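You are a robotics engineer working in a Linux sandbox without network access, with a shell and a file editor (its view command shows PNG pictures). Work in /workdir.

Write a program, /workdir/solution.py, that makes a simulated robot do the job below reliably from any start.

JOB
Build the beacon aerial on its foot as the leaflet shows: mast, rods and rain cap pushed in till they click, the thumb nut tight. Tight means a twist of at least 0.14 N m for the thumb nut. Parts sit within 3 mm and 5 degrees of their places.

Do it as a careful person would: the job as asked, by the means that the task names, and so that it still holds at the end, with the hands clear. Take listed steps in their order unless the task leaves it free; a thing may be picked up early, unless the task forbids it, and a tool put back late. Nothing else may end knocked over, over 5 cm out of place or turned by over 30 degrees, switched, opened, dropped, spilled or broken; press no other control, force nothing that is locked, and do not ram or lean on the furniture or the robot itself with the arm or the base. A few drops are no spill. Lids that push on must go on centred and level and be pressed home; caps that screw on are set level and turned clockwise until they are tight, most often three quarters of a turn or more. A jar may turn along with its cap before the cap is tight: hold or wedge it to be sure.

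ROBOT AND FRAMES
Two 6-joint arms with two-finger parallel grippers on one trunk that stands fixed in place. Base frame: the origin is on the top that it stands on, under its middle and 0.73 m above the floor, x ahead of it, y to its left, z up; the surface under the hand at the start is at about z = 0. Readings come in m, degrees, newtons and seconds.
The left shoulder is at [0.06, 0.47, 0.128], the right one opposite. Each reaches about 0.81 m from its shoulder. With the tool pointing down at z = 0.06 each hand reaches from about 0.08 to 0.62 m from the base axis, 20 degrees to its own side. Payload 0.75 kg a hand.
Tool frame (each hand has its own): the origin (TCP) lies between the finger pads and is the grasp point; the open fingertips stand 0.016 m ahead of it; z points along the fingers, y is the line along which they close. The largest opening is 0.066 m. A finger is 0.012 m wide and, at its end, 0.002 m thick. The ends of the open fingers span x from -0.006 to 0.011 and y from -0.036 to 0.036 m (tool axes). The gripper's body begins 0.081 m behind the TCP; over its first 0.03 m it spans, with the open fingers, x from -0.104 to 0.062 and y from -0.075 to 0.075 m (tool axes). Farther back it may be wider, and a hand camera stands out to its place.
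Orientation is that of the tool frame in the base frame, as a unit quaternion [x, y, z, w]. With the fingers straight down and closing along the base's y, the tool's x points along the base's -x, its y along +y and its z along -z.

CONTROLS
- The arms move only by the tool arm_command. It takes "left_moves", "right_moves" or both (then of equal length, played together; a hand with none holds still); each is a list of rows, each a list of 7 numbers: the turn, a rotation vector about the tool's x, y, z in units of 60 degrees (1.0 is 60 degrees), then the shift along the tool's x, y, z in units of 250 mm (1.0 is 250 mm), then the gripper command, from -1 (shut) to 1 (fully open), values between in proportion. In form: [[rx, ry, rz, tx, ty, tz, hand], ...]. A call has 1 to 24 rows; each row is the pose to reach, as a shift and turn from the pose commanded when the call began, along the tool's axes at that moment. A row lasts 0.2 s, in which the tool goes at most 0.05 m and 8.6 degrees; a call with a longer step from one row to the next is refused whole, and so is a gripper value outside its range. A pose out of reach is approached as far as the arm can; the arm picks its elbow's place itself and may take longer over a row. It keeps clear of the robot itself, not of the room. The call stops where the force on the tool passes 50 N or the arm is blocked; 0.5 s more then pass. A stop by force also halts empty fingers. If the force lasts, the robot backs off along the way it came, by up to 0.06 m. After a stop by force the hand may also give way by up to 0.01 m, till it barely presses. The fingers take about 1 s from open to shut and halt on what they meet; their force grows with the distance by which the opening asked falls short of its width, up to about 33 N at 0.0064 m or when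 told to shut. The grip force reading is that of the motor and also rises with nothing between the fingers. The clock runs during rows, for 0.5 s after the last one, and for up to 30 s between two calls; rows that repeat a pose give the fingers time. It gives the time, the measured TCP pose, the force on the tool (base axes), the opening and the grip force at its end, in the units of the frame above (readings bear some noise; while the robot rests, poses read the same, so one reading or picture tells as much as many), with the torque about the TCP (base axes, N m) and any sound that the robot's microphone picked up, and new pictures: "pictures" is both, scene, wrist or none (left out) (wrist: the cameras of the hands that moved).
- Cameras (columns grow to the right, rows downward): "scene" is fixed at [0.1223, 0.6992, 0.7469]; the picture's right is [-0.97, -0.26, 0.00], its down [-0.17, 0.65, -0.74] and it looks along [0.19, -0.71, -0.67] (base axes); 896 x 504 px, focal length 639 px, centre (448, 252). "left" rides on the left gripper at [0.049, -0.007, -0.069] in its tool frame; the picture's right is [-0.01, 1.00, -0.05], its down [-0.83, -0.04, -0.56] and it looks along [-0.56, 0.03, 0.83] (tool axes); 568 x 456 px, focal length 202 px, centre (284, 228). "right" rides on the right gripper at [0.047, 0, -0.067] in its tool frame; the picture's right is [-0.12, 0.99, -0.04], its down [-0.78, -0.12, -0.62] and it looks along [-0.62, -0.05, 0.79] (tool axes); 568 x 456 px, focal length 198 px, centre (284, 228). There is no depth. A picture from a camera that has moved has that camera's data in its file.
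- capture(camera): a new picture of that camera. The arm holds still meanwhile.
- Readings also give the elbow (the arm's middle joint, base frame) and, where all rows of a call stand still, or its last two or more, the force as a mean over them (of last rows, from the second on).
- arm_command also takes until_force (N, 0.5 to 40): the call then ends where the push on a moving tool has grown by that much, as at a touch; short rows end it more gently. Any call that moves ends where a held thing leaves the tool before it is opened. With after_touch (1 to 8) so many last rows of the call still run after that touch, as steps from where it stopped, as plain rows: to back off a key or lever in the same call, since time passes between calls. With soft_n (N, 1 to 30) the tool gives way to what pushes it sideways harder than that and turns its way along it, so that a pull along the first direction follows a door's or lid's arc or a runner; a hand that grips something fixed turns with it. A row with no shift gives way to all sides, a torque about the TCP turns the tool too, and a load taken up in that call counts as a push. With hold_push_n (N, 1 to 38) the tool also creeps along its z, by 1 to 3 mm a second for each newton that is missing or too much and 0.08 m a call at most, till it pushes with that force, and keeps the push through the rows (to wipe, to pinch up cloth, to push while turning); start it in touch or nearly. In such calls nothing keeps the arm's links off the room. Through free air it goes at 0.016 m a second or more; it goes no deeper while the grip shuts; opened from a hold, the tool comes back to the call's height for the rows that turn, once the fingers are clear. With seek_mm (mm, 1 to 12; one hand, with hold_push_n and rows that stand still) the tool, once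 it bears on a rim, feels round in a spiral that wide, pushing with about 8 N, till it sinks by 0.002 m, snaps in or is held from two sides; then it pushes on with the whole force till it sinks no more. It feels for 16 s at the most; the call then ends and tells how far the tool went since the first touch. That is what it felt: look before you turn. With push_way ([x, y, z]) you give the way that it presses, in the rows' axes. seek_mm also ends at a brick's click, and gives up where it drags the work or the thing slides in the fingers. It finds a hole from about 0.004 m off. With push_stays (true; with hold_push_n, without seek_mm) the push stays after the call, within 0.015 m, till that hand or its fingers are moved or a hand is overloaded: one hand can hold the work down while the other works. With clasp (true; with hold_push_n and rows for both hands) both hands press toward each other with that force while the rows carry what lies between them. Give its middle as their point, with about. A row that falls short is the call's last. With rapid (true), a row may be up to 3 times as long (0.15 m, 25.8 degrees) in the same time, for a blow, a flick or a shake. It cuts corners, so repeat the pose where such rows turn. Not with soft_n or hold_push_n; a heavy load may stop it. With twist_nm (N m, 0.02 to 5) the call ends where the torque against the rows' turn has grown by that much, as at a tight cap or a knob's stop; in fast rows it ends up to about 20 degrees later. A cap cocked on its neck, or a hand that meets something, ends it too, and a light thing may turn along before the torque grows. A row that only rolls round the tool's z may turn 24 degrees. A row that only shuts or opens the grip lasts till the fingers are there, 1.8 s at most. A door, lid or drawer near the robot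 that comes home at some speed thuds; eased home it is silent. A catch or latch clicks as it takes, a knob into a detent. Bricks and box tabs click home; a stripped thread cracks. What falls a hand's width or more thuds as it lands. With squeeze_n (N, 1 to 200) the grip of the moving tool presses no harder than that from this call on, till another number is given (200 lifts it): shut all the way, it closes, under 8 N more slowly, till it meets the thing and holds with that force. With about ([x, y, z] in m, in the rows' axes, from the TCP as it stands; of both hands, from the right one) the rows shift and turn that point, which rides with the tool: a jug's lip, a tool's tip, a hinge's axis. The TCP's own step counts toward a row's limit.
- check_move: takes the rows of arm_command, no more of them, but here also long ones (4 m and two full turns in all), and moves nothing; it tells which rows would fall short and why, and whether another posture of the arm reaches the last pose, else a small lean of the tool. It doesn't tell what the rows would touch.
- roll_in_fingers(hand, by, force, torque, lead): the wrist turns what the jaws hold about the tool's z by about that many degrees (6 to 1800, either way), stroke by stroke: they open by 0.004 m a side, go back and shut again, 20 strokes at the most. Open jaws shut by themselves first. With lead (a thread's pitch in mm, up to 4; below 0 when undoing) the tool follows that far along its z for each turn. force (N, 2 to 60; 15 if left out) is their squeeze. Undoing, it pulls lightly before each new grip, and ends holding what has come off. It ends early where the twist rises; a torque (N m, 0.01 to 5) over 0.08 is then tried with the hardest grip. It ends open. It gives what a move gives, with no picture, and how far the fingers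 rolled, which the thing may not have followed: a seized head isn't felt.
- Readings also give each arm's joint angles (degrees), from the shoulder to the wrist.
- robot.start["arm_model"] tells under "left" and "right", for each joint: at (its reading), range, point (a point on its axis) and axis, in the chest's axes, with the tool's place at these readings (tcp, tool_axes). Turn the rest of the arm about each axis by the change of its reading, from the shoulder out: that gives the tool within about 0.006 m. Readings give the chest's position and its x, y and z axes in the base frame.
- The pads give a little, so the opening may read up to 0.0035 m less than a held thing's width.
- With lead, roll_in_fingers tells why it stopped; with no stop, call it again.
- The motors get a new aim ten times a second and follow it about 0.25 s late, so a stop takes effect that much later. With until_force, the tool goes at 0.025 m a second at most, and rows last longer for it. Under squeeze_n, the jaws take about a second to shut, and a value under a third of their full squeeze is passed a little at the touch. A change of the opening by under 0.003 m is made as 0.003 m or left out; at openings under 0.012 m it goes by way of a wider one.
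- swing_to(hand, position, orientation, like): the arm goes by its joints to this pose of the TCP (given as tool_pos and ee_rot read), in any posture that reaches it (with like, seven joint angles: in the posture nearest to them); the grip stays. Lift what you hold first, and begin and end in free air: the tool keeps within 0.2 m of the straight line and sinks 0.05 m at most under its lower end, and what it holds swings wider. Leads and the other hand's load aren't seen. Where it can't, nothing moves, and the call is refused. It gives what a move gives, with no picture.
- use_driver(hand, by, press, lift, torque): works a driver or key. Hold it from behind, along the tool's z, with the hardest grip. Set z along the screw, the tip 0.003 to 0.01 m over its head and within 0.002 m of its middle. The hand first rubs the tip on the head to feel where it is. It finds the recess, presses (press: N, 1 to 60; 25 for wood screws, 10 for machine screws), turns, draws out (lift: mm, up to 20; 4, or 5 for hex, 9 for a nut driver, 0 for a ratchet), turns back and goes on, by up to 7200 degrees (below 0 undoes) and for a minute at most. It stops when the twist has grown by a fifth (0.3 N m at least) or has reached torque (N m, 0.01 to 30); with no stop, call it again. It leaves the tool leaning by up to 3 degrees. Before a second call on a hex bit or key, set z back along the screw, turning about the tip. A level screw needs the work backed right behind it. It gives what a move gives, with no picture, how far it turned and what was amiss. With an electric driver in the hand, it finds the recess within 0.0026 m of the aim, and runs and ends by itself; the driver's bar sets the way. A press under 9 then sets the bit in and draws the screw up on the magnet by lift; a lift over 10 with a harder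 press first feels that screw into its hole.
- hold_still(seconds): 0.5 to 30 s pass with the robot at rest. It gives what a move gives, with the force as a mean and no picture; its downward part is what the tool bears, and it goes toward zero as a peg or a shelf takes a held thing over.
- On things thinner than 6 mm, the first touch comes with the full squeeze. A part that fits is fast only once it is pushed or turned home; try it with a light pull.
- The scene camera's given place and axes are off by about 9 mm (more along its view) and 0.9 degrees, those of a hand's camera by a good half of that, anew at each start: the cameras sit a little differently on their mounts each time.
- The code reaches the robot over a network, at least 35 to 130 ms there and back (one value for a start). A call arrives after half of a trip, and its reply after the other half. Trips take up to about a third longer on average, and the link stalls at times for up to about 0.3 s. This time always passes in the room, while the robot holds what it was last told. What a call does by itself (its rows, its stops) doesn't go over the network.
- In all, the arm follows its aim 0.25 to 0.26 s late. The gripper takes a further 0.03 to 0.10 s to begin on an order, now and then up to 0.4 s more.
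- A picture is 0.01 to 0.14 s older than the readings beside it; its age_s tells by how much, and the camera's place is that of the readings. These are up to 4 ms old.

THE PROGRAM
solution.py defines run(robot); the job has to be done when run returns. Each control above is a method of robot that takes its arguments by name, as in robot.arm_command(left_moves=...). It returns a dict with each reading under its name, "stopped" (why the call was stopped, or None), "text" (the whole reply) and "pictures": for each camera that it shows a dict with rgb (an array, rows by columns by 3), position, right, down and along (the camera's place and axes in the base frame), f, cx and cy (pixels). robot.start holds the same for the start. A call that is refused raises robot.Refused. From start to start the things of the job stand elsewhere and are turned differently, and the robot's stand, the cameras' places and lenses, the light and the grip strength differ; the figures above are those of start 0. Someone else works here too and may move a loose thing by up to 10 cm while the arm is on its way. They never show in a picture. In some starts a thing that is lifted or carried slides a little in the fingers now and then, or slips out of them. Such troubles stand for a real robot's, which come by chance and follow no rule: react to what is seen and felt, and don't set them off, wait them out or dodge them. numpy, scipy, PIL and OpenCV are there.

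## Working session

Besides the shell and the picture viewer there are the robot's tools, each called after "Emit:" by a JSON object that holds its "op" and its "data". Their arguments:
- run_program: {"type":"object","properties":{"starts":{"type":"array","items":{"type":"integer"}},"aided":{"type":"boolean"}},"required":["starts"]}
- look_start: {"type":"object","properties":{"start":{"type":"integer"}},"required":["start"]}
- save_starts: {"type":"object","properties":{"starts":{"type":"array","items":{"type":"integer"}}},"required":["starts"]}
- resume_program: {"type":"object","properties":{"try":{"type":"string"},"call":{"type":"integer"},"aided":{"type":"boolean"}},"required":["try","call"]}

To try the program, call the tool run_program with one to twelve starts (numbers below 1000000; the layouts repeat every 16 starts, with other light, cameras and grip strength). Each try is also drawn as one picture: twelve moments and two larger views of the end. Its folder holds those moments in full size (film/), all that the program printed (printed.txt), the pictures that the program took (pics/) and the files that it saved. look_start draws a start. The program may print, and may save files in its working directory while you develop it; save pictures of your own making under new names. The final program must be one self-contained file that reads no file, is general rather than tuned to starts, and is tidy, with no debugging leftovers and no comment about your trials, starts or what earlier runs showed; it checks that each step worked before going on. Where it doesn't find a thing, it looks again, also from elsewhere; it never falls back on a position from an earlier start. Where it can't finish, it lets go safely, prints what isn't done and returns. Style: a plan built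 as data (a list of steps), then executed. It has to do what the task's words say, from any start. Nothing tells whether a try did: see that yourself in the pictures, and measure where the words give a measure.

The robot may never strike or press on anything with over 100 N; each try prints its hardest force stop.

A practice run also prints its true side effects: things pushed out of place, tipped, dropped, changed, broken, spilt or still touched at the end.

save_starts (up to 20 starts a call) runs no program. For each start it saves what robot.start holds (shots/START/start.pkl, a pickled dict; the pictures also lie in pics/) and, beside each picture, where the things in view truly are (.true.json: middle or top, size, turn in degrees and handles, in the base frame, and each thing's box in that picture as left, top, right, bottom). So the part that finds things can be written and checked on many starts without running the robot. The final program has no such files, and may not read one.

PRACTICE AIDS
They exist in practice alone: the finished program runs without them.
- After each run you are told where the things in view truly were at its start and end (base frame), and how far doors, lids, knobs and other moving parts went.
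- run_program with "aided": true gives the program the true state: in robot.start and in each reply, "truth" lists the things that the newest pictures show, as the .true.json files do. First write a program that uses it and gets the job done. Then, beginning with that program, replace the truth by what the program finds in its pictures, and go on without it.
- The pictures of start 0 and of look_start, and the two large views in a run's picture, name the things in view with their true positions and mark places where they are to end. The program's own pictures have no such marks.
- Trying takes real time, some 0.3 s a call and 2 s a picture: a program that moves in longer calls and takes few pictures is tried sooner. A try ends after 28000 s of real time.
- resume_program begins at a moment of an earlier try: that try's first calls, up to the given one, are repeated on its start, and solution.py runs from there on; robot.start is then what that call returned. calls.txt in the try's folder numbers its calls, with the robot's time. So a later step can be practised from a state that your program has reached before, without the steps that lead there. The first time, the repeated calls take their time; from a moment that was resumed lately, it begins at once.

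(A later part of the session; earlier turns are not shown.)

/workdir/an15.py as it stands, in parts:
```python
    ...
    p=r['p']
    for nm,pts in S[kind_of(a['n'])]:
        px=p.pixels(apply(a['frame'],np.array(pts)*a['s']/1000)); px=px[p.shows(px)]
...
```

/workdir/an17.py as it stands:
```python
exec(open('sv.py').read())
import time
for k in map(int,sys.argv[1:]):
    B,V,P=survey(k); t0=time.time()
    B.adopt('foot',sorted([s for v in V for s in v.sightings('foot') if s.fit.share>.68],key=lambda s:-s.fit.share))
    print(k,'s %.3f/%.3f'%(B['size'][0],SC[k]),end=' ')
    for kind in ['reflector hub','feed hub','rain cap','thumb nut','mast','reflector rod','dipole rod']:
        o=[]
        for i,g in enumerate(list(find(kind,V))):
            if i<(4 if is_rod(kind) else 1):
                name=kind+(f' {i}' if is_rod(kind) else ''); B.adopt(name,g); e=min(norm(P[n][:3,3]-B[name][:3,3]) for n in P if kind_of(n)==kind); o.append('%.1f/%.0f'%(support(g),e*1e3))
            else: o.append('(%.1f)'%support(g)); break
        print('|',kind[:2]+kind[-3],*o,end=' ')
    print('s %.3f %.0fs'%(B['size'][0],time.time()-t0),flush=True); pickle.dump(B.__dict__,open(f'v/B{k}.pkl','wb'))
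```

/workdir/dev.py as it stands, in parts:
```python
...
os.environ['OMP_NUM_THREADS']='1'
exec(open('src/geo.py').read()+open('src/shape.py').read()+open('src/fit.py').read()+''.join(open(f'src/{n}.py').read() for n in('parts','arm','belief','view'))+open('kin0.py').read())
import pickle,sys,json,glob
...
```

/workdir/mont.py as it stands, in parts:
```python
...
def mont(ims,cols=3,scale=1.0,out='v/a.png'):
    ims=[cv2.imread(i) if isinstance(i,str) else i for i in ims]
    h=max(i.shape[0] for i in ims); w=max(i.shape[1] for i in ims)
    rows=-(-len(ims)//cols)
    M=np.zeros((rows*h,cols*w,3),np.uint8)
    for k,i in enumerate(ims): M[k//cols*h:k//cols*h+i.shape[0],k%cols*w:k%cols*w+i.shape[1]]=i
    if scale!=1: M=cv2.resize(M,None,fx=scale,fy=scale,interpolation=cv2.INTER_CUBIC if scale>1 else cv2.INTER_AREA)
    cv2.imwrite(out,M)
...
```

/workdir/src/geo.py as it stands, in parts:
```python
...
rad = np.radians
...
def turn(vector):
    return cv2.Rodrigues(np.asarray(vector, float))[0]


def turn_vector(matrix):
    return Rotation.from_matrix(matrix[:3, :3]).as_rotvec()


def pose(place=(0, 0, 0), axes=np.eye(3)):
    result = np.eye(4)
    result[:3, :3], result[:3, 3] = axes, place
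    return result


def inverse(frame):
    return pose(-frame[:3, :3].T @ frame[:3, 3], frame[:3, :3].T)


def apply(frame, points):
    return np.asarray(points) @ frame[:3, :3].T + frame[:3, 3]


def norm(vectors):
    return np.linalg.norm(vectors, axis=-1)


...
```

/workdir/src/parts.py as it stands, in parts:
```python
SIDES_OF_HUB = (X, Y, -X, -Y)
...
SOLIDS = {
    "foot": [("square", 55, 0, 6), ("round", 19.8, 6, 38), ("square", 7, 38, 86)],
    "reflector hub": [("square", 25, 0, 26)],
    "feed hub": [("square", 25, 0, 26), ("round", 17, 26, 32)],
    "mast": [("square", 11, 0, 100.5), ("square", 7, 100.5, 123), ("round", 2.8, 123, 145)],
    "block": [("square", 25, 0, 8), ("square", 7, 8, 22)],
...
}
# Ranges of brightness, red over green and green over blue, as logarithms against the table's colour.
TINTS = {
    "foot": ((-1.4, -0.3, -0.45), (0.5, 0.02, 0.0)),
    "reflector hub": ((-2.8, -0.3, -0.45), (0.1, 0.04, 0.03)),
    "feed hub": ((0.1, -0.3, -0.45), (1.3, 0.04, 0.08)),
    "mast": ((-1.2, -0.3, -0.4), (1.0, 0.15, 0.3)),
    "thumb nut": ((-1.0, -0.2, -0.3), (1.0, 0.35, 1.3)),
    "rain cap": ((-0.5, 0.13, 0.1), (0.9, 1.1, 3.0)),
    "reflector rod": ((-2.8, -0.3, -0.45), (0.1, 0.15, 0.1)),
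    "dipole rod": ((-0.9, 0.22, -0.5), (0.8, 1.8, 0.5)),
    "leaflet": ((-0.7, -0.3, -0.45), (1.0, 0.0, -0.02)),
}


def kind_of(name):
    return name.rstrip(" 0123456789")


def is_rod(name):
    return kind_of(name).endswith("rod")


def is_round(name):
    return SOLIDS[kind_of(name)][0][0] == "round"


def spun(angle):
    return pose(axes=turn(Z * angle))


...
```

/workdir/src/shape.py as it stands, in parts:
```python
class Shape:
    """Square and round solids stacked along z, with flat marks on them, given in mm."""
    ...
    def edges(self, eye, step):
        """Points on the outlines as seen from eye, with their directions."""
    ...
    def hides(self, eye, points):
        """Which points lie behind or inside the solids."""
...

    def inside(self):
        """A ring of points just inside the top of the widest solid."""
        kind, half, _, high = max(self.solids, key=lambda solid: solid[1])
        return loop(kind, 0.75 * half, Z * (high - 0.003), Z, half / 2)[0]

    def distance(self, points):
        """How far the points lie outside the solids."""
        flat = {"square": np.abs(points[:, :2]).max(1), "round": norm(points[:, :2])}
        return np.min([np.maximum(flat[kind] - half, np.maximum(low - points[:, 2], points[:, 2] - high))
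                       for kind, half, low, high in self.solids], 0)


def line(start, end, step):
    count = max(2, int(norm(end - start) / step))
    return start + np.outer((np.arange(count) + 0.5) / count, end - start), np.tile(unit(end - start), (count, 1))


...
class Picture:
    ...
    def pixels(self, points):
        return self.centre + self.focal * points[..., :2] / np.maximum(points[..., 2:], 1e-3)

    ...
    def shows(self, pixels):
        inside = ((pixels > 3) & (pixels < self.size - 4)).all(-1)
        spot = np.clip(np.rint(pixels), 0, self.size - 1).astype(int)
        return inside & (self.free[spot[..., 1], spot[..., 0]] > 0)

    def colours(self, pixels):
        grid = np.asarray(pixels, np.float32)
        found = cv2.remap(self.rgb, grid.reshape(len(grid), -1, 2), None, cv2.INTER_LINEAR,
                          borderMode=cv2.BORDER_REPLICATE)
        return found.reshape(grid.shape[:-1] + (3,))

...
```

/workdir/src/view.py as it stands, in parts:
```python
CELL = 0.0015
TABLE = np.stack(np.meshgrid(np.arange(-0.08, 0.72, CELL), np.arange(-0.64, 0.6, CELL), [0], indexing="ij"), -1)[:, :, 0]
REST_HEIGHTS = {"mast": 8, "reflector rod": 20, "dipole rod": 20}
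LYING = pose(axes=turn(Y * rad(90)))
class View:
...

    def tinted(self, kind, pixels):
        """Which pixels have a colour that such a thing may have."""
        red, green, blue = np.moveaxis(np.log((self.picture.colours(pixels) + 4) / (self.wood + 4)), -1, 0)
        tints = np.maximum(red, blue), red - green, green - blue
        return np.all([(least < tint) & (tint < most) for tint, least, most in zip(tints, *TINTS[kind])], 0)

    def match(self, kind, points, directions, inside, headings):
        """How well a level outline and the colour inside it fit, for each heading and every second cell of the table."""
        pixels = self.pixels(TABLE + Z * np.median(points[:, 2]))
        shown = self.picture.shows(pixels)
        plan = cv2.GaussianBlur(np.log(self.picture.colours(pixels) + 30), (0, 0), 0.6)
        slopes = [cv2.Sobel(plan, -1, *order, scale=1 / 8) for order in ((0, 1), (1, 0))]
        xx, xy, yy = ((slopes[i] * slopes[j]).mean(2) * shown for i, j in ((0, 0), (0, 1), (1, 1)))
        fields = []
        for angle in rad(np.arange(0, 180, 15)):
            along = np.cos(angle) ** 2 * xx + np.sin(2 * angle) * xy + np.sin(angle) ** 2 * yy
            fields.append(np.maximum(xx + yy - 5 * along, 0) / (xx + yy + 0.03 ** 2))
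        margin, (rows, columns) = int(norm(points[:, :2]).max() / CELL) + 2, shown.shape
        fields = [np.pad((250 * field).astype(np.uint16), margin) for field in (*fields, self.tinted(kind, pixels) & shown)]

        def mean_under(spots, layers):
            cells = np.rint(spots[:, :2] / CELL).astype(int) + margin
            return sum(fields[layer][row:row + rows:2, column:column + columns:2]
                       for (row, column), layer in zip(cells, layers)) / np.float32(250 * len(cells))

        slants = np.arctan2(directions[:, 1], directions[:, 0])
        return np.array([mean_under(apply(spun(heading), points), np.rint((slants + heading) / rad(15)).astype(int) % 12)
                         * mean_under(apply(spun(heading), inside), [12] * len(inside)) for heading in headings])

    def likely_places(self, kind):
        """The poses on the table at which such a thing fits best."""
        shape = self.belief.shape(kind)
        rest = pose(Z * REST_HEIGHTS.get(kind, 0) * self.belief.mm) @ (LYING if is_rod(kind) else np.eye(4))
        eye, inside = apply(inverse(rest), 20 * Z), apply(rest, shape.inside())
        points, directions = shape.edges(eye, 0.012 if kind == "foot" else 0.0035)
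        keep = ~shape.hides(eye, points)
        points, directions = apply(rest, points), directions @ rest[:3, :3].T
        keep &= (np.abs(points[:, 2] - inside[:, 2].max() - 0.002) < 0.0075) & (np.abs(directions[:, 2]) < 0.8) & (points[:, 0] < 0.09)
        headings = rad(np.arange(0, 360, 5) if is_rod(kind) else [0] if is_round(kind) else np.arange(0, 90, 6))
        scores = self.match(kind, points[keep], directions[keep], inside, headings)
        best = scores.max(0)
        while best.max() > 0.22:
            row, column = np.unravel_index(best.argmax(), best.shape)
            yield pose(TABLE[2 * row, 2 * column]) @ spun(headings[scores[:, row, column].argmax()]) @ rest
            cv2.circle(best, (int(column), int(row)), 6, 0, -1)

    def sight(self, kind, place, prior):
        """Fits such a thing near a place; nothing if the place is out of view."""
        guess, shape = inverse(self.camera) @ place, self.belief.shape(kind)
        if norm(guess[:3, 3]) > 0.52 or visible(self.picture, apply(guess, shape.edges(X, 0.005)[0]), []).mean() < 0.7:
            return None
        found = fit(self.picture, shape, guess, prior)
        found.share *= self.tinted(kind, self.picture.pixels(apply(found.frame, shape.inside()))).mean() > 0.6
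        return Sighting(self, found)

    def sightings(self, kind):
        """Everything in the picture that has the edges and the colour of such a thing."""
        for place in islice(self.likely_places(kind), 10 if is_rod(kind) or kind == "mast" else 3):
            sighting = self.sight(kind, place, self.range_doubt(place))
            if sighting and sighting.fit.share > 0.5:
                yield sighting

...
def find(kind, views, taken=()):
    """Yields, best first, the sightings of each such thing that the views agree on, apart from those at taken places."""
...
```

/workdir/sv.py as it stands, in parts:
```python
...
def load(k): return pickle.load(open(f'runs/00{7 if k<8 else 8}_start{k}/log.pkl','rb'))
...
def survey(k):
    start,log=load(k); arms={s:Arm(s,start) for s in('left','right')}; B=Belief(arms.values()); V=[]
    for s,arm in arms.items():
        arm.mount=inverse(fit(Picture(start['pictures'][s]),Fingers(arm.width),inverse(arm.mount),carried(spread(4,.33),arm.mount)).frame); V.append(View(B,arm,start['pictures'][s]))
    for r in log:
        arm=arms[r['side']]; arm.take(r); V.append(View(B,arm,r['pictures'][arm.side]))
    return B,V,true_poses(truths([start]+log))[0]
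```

View /workdir/v/a.png

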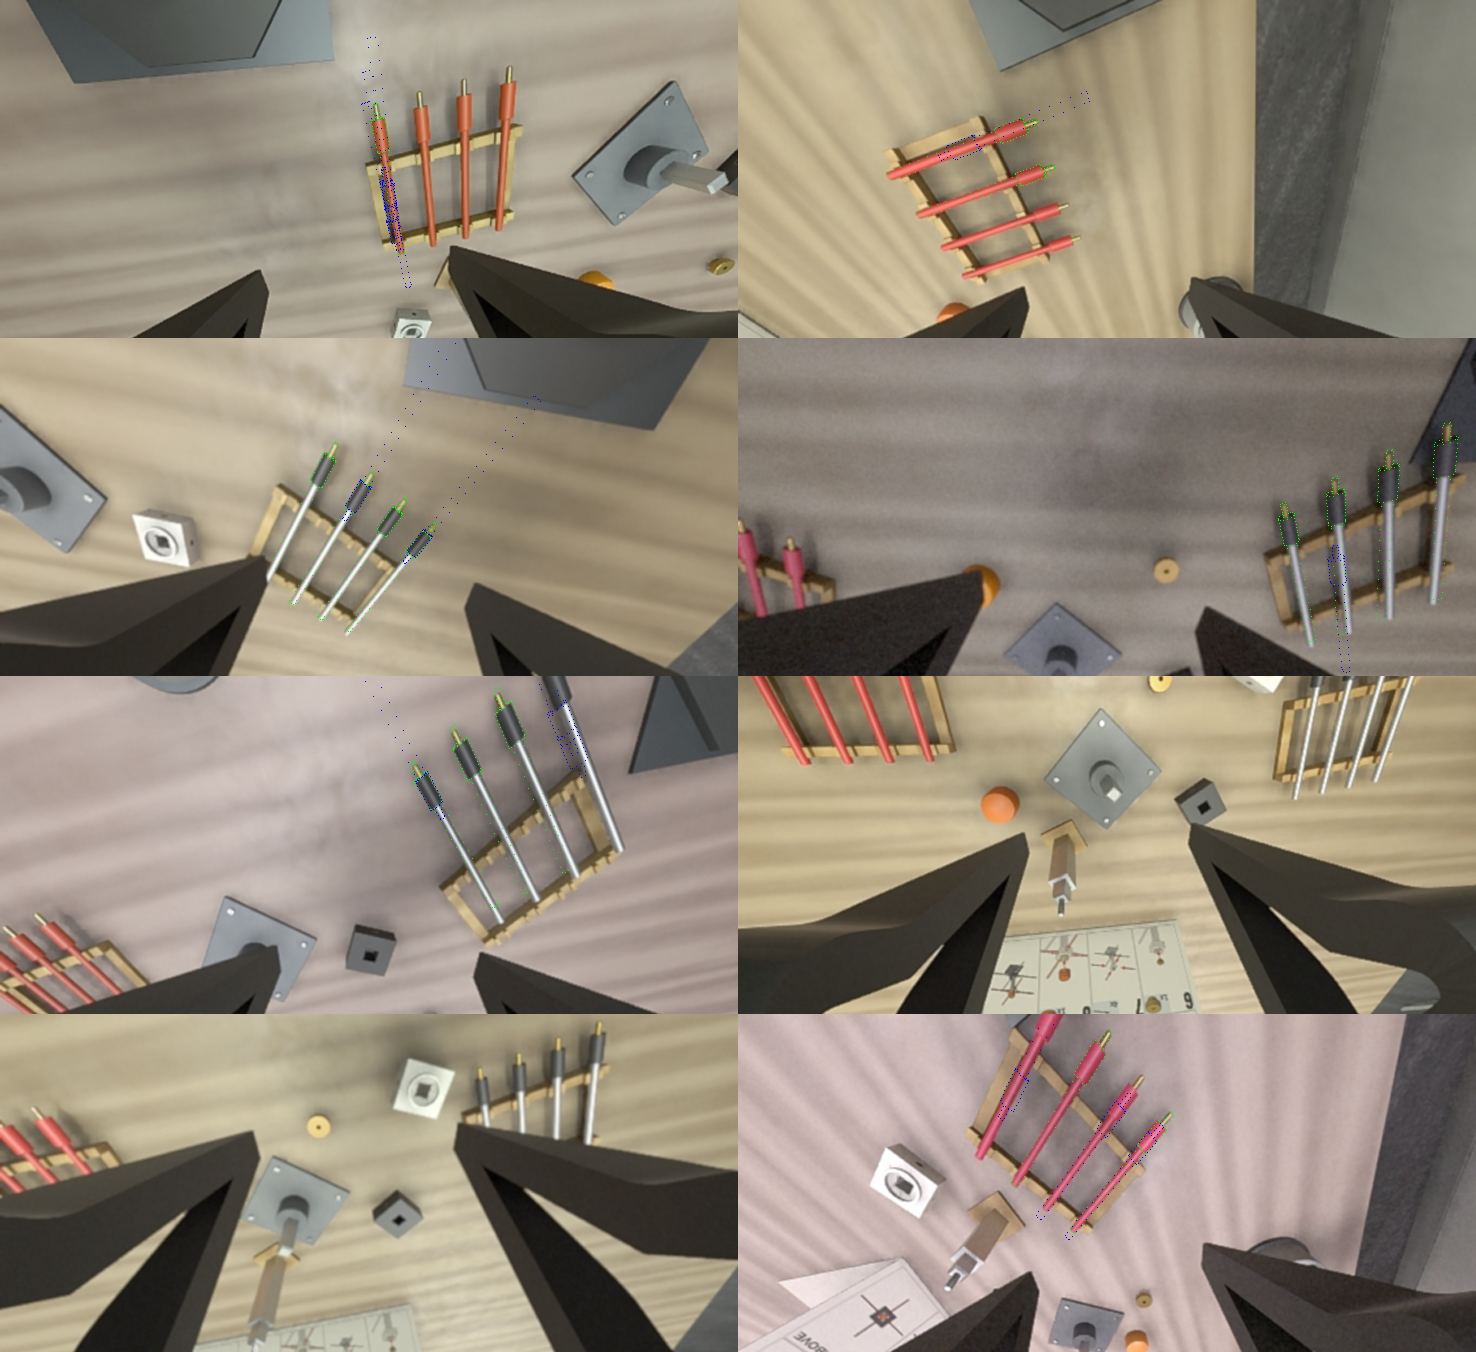

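```bash
cd /workdir && python3 - <<'E'
s=open('src/parts.py').read()
a=s.index('# Ranges of');b=s.index('def kind_of')
s=s[:a]+'''# Ranges of brightness, red over green and green over blue, as logarithms against the table's colour.
TINTS = {
    "grey": ((-1.4, -0.3, -0.45), (0.5, 0.02, 0.0)),
    "black": ((-2.8, -0.3, -0.45), (0.1, 0.06, 0.03)),
    "white": ((0.1, -0.3, -0.45), (1.3, 0.04, 0.08)),
    "silver": ((-0.6, -0.3, -0.45), (1.3, 0.06, 0.1)),
    "paper": ((-0.7, -0.3, -0.45), (1.0, 0.0, -0.02)),
    "brass": ((-1.0, -0.2, 0.07), (1.0, 0.35, 1.3)),
    "orange": ((-0.5, 0.13, 0.1), (0.9, 1.1, 3.0)),
    "red": ((-0.9, 0.28, -0.5), (0.8, 1.8, 0.8)),
}
RING = np.array([turn(Z * rad(angle))[0] for angle in range(0, 360, 45)])
PATCHES = {
    "foot": {"grey": 38 * RING + 6 * Z},
    "reflector hub": {"black": 18 * RING + 26 * Z},
    "feed hub": {"white": 22 * RING + 26 * Z},
    "mast": {"silver": 9 * RING[::2] + 100 * Z},
    "thumb nut": {"brass": 8 * RING + 16 * Z},
    "rain cap": {"orange": 13 * RING + 24 * Z},
    "reflector rod": {"black": np.outer([18, 24, 30, 36], Z), "brass": np.outer([3, 5, 7], Z)},
    "dipole rod": {"red": np.outer([17, 19, 30, 60], Z), "brass": np.outer([3, 5, 7], Z)},
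}


'''+s[b:]
open('src/parts.py','w').write(s)
s=open('src/shape.py').read()
a=s.index('    def inside');b=s.index('    def distance')
open('src/shape.py','w').write(s[:a]+s[b:])
s=open('src/view.py').read()
s=s.replace('''def tinted(self, kind, pixels):
        """Which pixels have a colour that such a thing may have."""''','''def tinted(self, colour, pixels):''').replace("*TINTS[kind]","*TINTS[colour]")
s=s.replace("def match(self, kind, points, directions, inside, headings):","def match(self, points, directions, patches, headings):").replace("the colour inside it fit","its colour patches fit")
a=s.index('        fields = []');b=s.index('        best = scores.max')
s=s[:a]+'''        fields = {colour: cv2.dilate(np.uint8(self.tinted(colour, pixels) & shown), None) for colour in patches}
        for slant, angle in enumerate(rad(np.arange(0, 180, 15))):
            along = np.cos(angle) ** 2 * xx + np.sin(2 * angle) * xy + np.sin(angle) ** 2 * yy
            fields[slant] = np.maximum(xx + yy - 5 * along, 0) / (xx + yy + 0.03 ** 2)
        margin, (rows, columns) = int(norm(points[:, :2]).max() / CELL) + 2, shown.shape
        fields = {key: np.pad((250 * field).astype(np.uint16), margin) for key, field in fields.items()}

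        def mean_under(spots, heading, keys):
            cells = np.rint(apply(spun(heading), spots)[:, :2] / CELL).astype(int) + margin
            return sum(fields[key][row:row + rows:2, column:column + columns:2]
                       for (row, column), key in zip(cells, keys)) / np.float32(250 * len(cells))

        scores = []
        for heading in headings:
            slants = np.rint((np.arctan2(directions[:, 1], directions[:, 0]) + heading) / rad(15)).astype(int) % 12
            scores.append(mean_under(points, heading, slants))
            for colour, spots in patches.items():
                scores[-1] *= mean_under(spots, heading, [colour] * len(spots))
        return np.array(scores)

    def likely_places(self, kind):
        """The poses on the table at which such a thing fits best."""
        shape, mm = self.belief.shape(kind), self.belief.mm
        rest = pose(Z * REST_HEIGHTS.get(kind, 0) * mm) @ (LYING if is_rod(kind) else np.eye(4))
        patches = {colour: apply(rest, spots * mm) for colour, spots in PATCHES[kind].items()}
        eye, height = apply(inverse(rest), 20 * Z), np.vstack(list(patches.values()))[0, 2]
        points, directions = shape.edges(eye, 0.012 if kind == "foot" else 0.0035)
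        keep = ~shape.hides(eye, points)
        points, directions = apply(rest, points), directions @ rest[:3, :3].T
        keep &= (np.abs(points[:, 2] - height) < 0.0065) & (np.abs(directions[:, 2]) < 0.8) & (points[:, 0] < 0.09)
        headings = rad(np.arange(0, 360, 5) if is_rod(kind) else [0] if is_round(kind) else np.arange(0, 90, 6))
        scores = self.match(points[keep], directions[keep], patches, headings)
'''+s[b:]
s=s.replace("        found.share *= self.tinted(kind, self.picture.pixels(apply(found.frame, shape.inside()))).mean() > 0.6\n",'''        for colour, spots in PATCHES[kind].items():
            found.share *= self.tinted(colour, self.picture.pixels(apply(found.frame, spots * self.belief.mm))).mean() >= 0.5
''').replace('10 if is_rod(kind) or kind','12 if is_rod(kind) or kind')
open('src/view.py','w').write(s)
E
python3 an17.py 0 1 2 3 4 5 6 7 > o1 & python3 an17.py 8 9 10 11 12 13 14 15 > o2; wait; cat o1 o2
```

```text
0 s 0.984/0.985 | reh 1.6/4 (0.6) | feh 0.7/2 | rac 2.3/2 | thn 3.7/3 | maa 1.2/3 | rer 1.2/4 1.2/4 0.7/5 0.6/5 | dir 1.4/2 1.3/1 1.3/2 1.0/2 s 0.986 24s
1 s 0.982/0.995 | reh 1.2/7 (0.3) | feh 1.1/9 | rac 1.6/8 | thn 1.2/7 | maa 0.8/7 | rer 0.6/10 0.6/10 | dir s 0.989 22s
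2 s 0.979/0.983 | reh 0.8/6 | feh 1.5/3 | rac 1.7/5 | thn 0.8/6 | maa 1.9/6 | rer 1.4/5 0.8/4 0.7/3 0.8/5 | dir 1.1/8 1.0/9 0.6/9 0.7/8 s 0.978 23s
3 s 0.940/0.935 | reh 1.2/4 (0.5) | feh 1.3/2 | rac 1.3/4 | thn 1.4/4 | maa 1.5/4 | rer 1.2/5 1.1/4 0.8/4 0.5/5 | dir 1.0/5 1.0/6 0.8/6 0.4/5 s 0.931 21s
4 s 0.965/0.964 | reh 1.9/1 | feh 1.6/3 | rac 2.2/2 | thn 2.8/2 | maa 1.8/1 | rer 0.9/3 0.8/3 0.5/2 0.5/3 | dir 1.4/3 1.3/3 1.3/2 1.3/2 s 0.959 23s
5 s 0.981/0.985 | reh 1.5/2 (0.3) | feh 0.6/8 | rac 2.5/3 | thn 1.8/3 | maa 1.5/3 | rer 0.4/2 | dir 1.0/7 1.0/6 0.6/7 s 0.979 22s
6 s 0.957/0.958 | reh 3.2/3 (0.4) | feh 1.6/4 | rac 1.8/3 | thn 1.4/3 | maa 1.4/4 | rer 1.2/2 0.8/2 0.8/2 0.5/4 | dir 0.8/4 0.7/5 0.6/5 0.2/4 s 0.957 22s
7 s 0.943/0.935 | reh 2.0/6 (0.3) | feh 1.3/4 | rac 2.0/3 | thn 2.2/4 | maa 0.6/4 | rer 0.8/5 0.7/6 | dir 0.4/7 s 0.938 21s
8 s 0.953/0.958 | reh 1.1/1 (0.5) | feh 1.1/3 | rac 2.2/4 | thn 0.4/3 | maa 1.1/4 | rer 1.6/3 1.3/9 1.1/4 1.1/6 | dir 0.3/1 0.2/3 s 0.953 23s
9 s 0.951/0.946 | reh 1.0/2 (0.6) | feh 1.3/2 | rac 1.4/3 | thn 2.3/2 | maa 0.3/4 | rer 1.2/3 1.1/3 1.0/4 0.9/4 | dir 0.7/7 0.6/7 0.6/5 0.3/8 s 0.943 22s
10 s 0.972/0.973 | reh 0.8/3 (0.5) | feh 1.1/2 | rac 1.5/2 | thn 0.8/3 | maa 1.7/2 | rer 1.1/4 0.9/4 0.7/5 0.6/3 | dir 1.5/3 1.3/3 0.9/3 0.6/5 s 0.968 23s
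11 s 0.950/0.952 | reh 2.0/7 (0.3) | feh 2.8/6 | rac 0.9/5 | thn 2.5/4 | maa 1.1/4 | rer 1.2/7 1.1/8 1.0/9 0.6/7 | dir 1.0/5 0.9/5 0.3/1 0.3/19 s 0.946 22s
12 s 0.992/0.997 | reh 2.5/5 (0.3) | feh 2.0/3 | rac 1.8/7 | thn 2.4/5 | maa 1.5/8 | rer 0.6/4 0.6/2 0.4/4 | dir 1.1/5 0.8/5 0.5/6 0.6/6 s 0.993 22s
13 s 0.953/0.954 | reh 2.0/5 | feh 2.2/4 | rac 1.3/5 | thn 0.8/3 | maa 1.3/3 | rer 0.4/2 0.5/2 0.4/3 0.4/1 | dir 0.8/6 0.2/15 s 0.954 22s
14 s 0.963/0.964 | reh 3.3/5 (0.5) | feh 1.0/4 | rac 2.5/4 | thn 2.0/6 | maa 1.3/3 | rer 0.5/7 0.2/6 | dir 1.5/4 1.4/4 1.3/4 1.0/5 s 0.961 23s
15 s 0.939/0.935 | reh 2.0/2 | feh 1.3/1 | rac 1.2/1 | thn 2.5/2 | maa 1.3/3 | rer 1.3/1 1.2/0 0.5/2 | dir 1.9/2 1.8/3 1.4/2 1.2/2 s 0.932 22s
```

```bash
cd /workdir && sed -e "s/^S=.*/S={'dipole rod':[('dplug',[(0,0,z) for z in(3,5,7)])],'reflector rod':[('rplug',[(0,0,z) for z in(3,5,7)]),('silver',[(0,0,z) for z in(47,49,51)])]}/" -e "s/S\[kind_of(a\['n'\])\]/S.get(kind_of(a['n']),[])/" -e '$d' an15.py > an20.py; python3 an20.py
```

```text
  rplug 134 [-1.39 -0.4  -0.06  0.25  0.33] [-0.12 -0.06  0.02  0.1   0.13] [-0.2  -0.01  0.18  0.43  0.82]
 silver 144 [-1.29 -0.61  0.19  0.58  0.78] [-0.18 -0.14 -0.09  0.06  0.11] [-0.25 -0.2  -0.12  0.02  0.26]
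  dplug 158 [-0.33 -0.1   0.16  0.41  0.51] [-0.11 -0.09 -0.03  0.11  0.84] [-0.19 -0.04  0.2   0.4   0.49]
```

```bash
cd /workdir && python3 - <<'E'
s=open('src/parts.py').read()
s=s.replace('''    "orange"''','''    "plug": ((-1.0, -0.2, -0.03), (1.0, 0.25, 1.3)),
    "orange"''',1).replace('"brass": np.outer','"plug": np.outer')
open('src/parts.py','w').write(s)
s=open('src/view.py').read()
s+='''

def find_leaflet(views):
    """The middle of the leaflet's lower edge, with x pointing behind it."""
    points, directions = line(-0.2 * Y + 0.003 * Z, 0.2 * Y + 0.003 * Z, 0.008)
    headings = rad(np.arange(-36, 36.1, 1.5))
    scores = sum(view.match(points, directions, {"paper": points + 0.01 * X}, headings) ** 0.5 for view in views)
    scores[:, TABLE[::2, 0, 0] < 0.35] = 0
    index, row, column = np.unravel_index(scores.argmax(), scores.shape)
    return pose(TABLE[2 * row, 2 * column]) @ spun(headings[index])
'''
open('src/view.py','w').write(s)
E
python3 an17.py 1 5 7 > o1 & python3 an17.py 8 13 14 > o2; wait; cat o1 o2 | cut -d'|' -f1,7-
cat > an21.py <<'E'
exec(open('sv.py').read())
ims=[]
for k in range(16):
    B,V,P=survey(k); B.__dict__.update(pickle.load(open(f'v/B{k}.pkl','rb'))); L=find_leaflet(V); print(k,L[:2,3].round(3).tolist(),np.degrees(turn_vector(L)[2]).round(1),apply(inverse(L),P['leaflet'][:3,3]).round(3).tolist() if 'leaflet' in P else '',end=' | ')
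    g=np.stack(np.meshgrid(np.arange(.7,-.1,-.003),np.arange(.62,-.62,-.003),.003,indexing='ij'),-1)[:,:,0]; cs=[]
    for v in V:
        px=v.pixels(g); c=v.picture.colours(px)/v.wood*130; c[~v.picture.shows(px)]=np.nan; cs.append(c)
    im=np.ascontiguousarray(np.clip(np.nan_to_num(np.nanmedian(cs,0)),0,255).astype(np.uint8)[:,:,::-1]); Q=lambda p:(int((.62-p[1])/.003),int((.7-p[0])/.003))
    for y in(.21,-.21): cv2.circle(im,Q(apply(L,Y*y)),3,(0,0,255),1)
    for p in((0,0),(.1,0),(.16,.37),(.16,-.37),(.16,.57),(.16,-.57)): cv2.circle(im,Q(p),2,(0,255,0),1)
    ims.append(im)
mont(ims,4)
E
rm v/a.png; python3 an21.py 2>/dev/null
```

```text
1 s 0.982/0.995 | rer 0.8/10 0.7/10 0.6/12 0.5/11 (0.2) | dir 0.6/9 0.6/8 0.6/9 s 0.986 24s
5 s 0.981/0.985 | rer 0.6/2 0.3/6 | dir 1.2/7 1.1/7 1.0/7 0.7/6 s 0.981 24s
7 s 0.943/0.935 | rer 0.7/4 0.8/4 0.3/13 | dir 0.7/3 0.6/9 0.4/8 0.5/4 s 0.938 22s
8 s 0.953/0.958 | rer 1.6/3 1.2/4 1.0/5 1.0/5 | dir 0.3/0 0.2/2 0.2/2 s 0.954 24s
13 s 0.953/0.954 | rer 0.5/2 0.4/2 0.4/3 0.4/1 | dir 0.7/6 0.5/6 0.5/5 0.2/12 s 0.955 23s
14 s 0.963/0.964 | rer 0.4/7 | dir 1.7/5 1.6/4 1.4/5 1.4/4 s 0.961 21s
0 [0.583, 0.071] 1.5 [0.091, -0.004, 0.0] | 1 [0.601, -0.043] -21.0 [0.101, 0.008, 0.0] | 2 [0.568, 0.026] -1.5 [0.087, -0.002, 0.0] | 3 [0.556, 0.089] -1.5 [0.092, 0.002, 0.0] | 4 [0.574, 0.14] -18.0 [0.095, 0.013, 0.0] | 5 [0.547, -0.034] 0.0 [0.098, 0.002, 0.0] | 6 [0.499, -0.073] -16.5 [0.091, 0.006, 0.0] | 7 [0.634, 0.122] -9.0  | 8 [0.52, -0.133] 3.0 [0.093, -0.003, 0.0] | 9 [0.652, -0.028] -12.0  | 10 [0.577, -0.091] -6.0 [0.1, -0.022, 0.0] | 11 [0.586, 0.02] 10.5 [0.09, 0.006, 0.0] | 12 [0.619, -0.082] -1.5  | 13 [0.589, -0.01] -7.5 [0.096, 0.008, 0.0] | 14 [0.562, -0.055] 13.5 [0.094, -0.006, 0.0] | 15 [0.631, 0.02] -10.5  | 
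```

View /workdir/v/a.png

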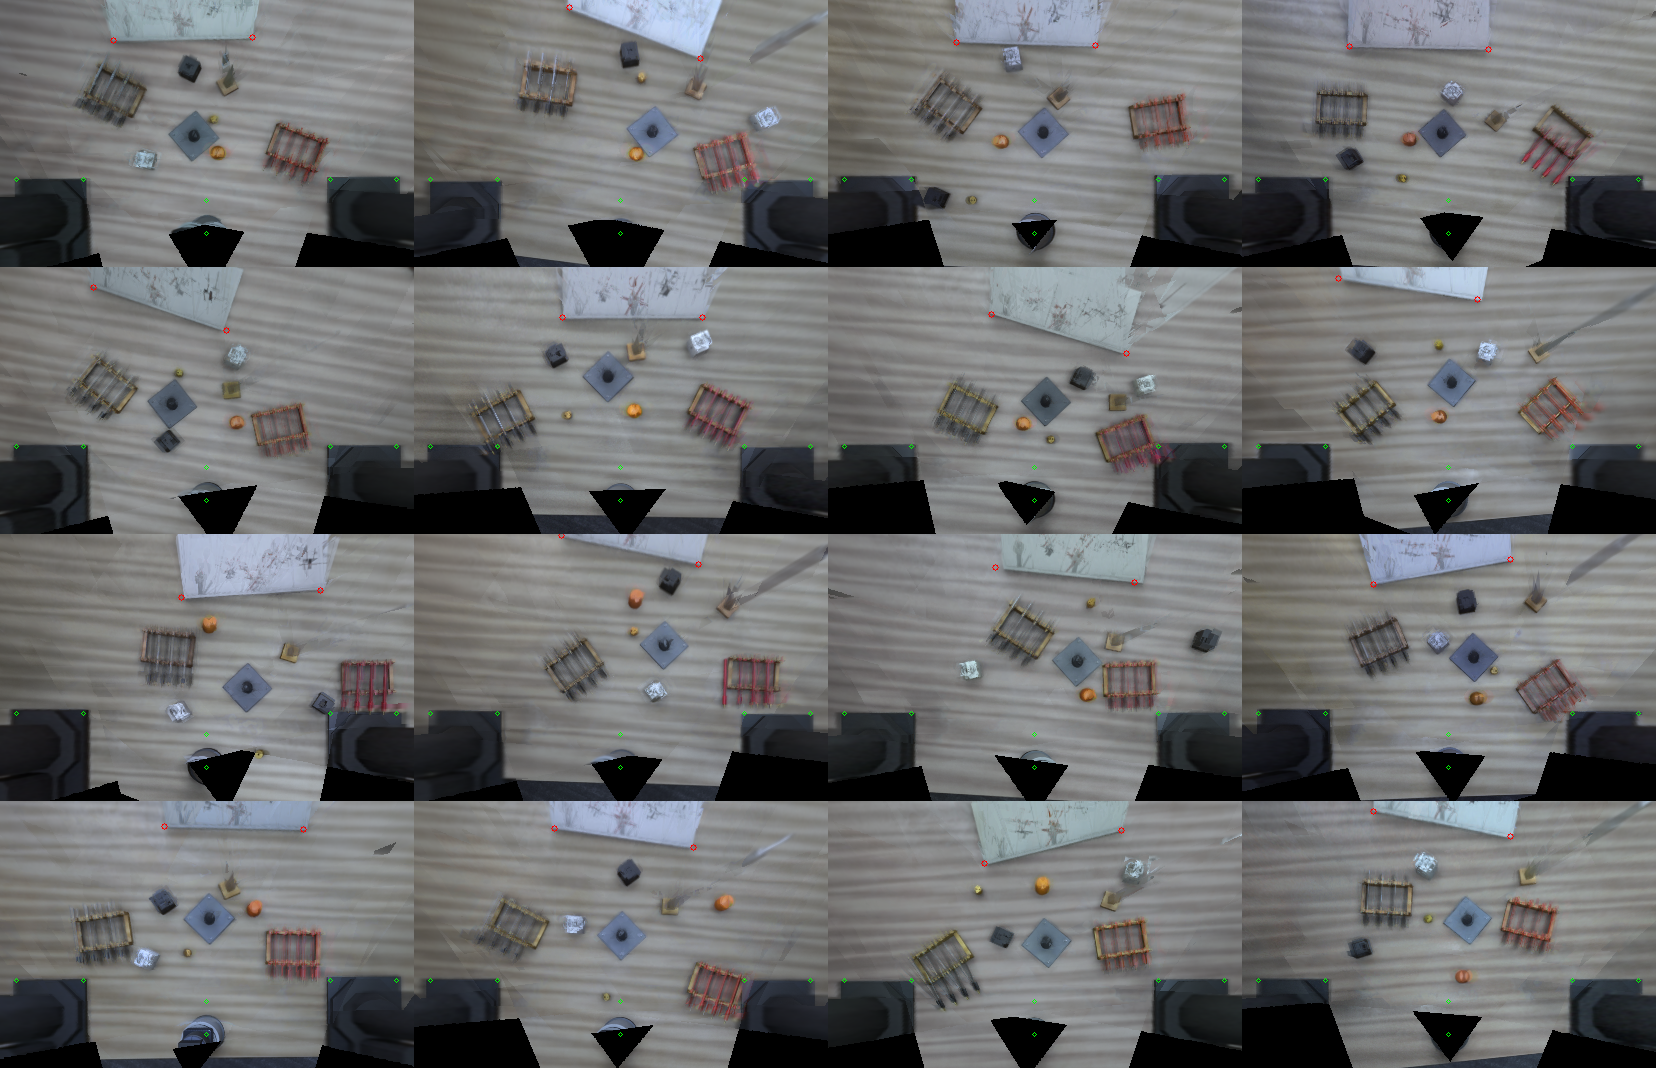

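```bash
cd /workdir
cat > an22.py <<'E'
exec(open('sv.py').read())
for k in range(16):
    v=pickle.load(open(f'v/B{k}.pkl','rb'))['values']; m=apply(inverse(v['foot']),v['mast'][:3,3])[:2]*1e3; s=v['size'][0]
    pts=np.vstack([np.outer(np.linspace(.03,.19*s+.025,50),d)+Z*.05 for d in SIDES_OF_HUB])
    print(k,m.round(),'gap %.0f'%(Shape(SOLIDS['mast'],(),s).distance(apply(inverse(v['mast'])@v['foot'],pts)).min()*1e3-4),end=' | ')
E
python3 an22.py
```

```text
0 [  52. -175.] gap 27 | 1 [  19. -180.] gap -1 | 2 [  46. -103.] gap 25 | 3 [ -76. -145.] gap 61 | 4 [ -77. -166.] gap 44 | 5 [  -3. -113.] gap -12 | 6 [-148. -155.] gap 94 | 7 [-143. -237.] gap 102 | 8 [ -15. -165.] gap -4 | 9 [ -48. -216.] gap 35 | 10 [ -32. -122.] gap 9 | 11 [ -22. -250.] gap 29 | 12 [  20. -107.] gap 1 | 13 [ -36. -165.] gap 12 | 14 [ -68. -220.] gap 50 | 15 [ -55. -215.] gap 28 | 
```

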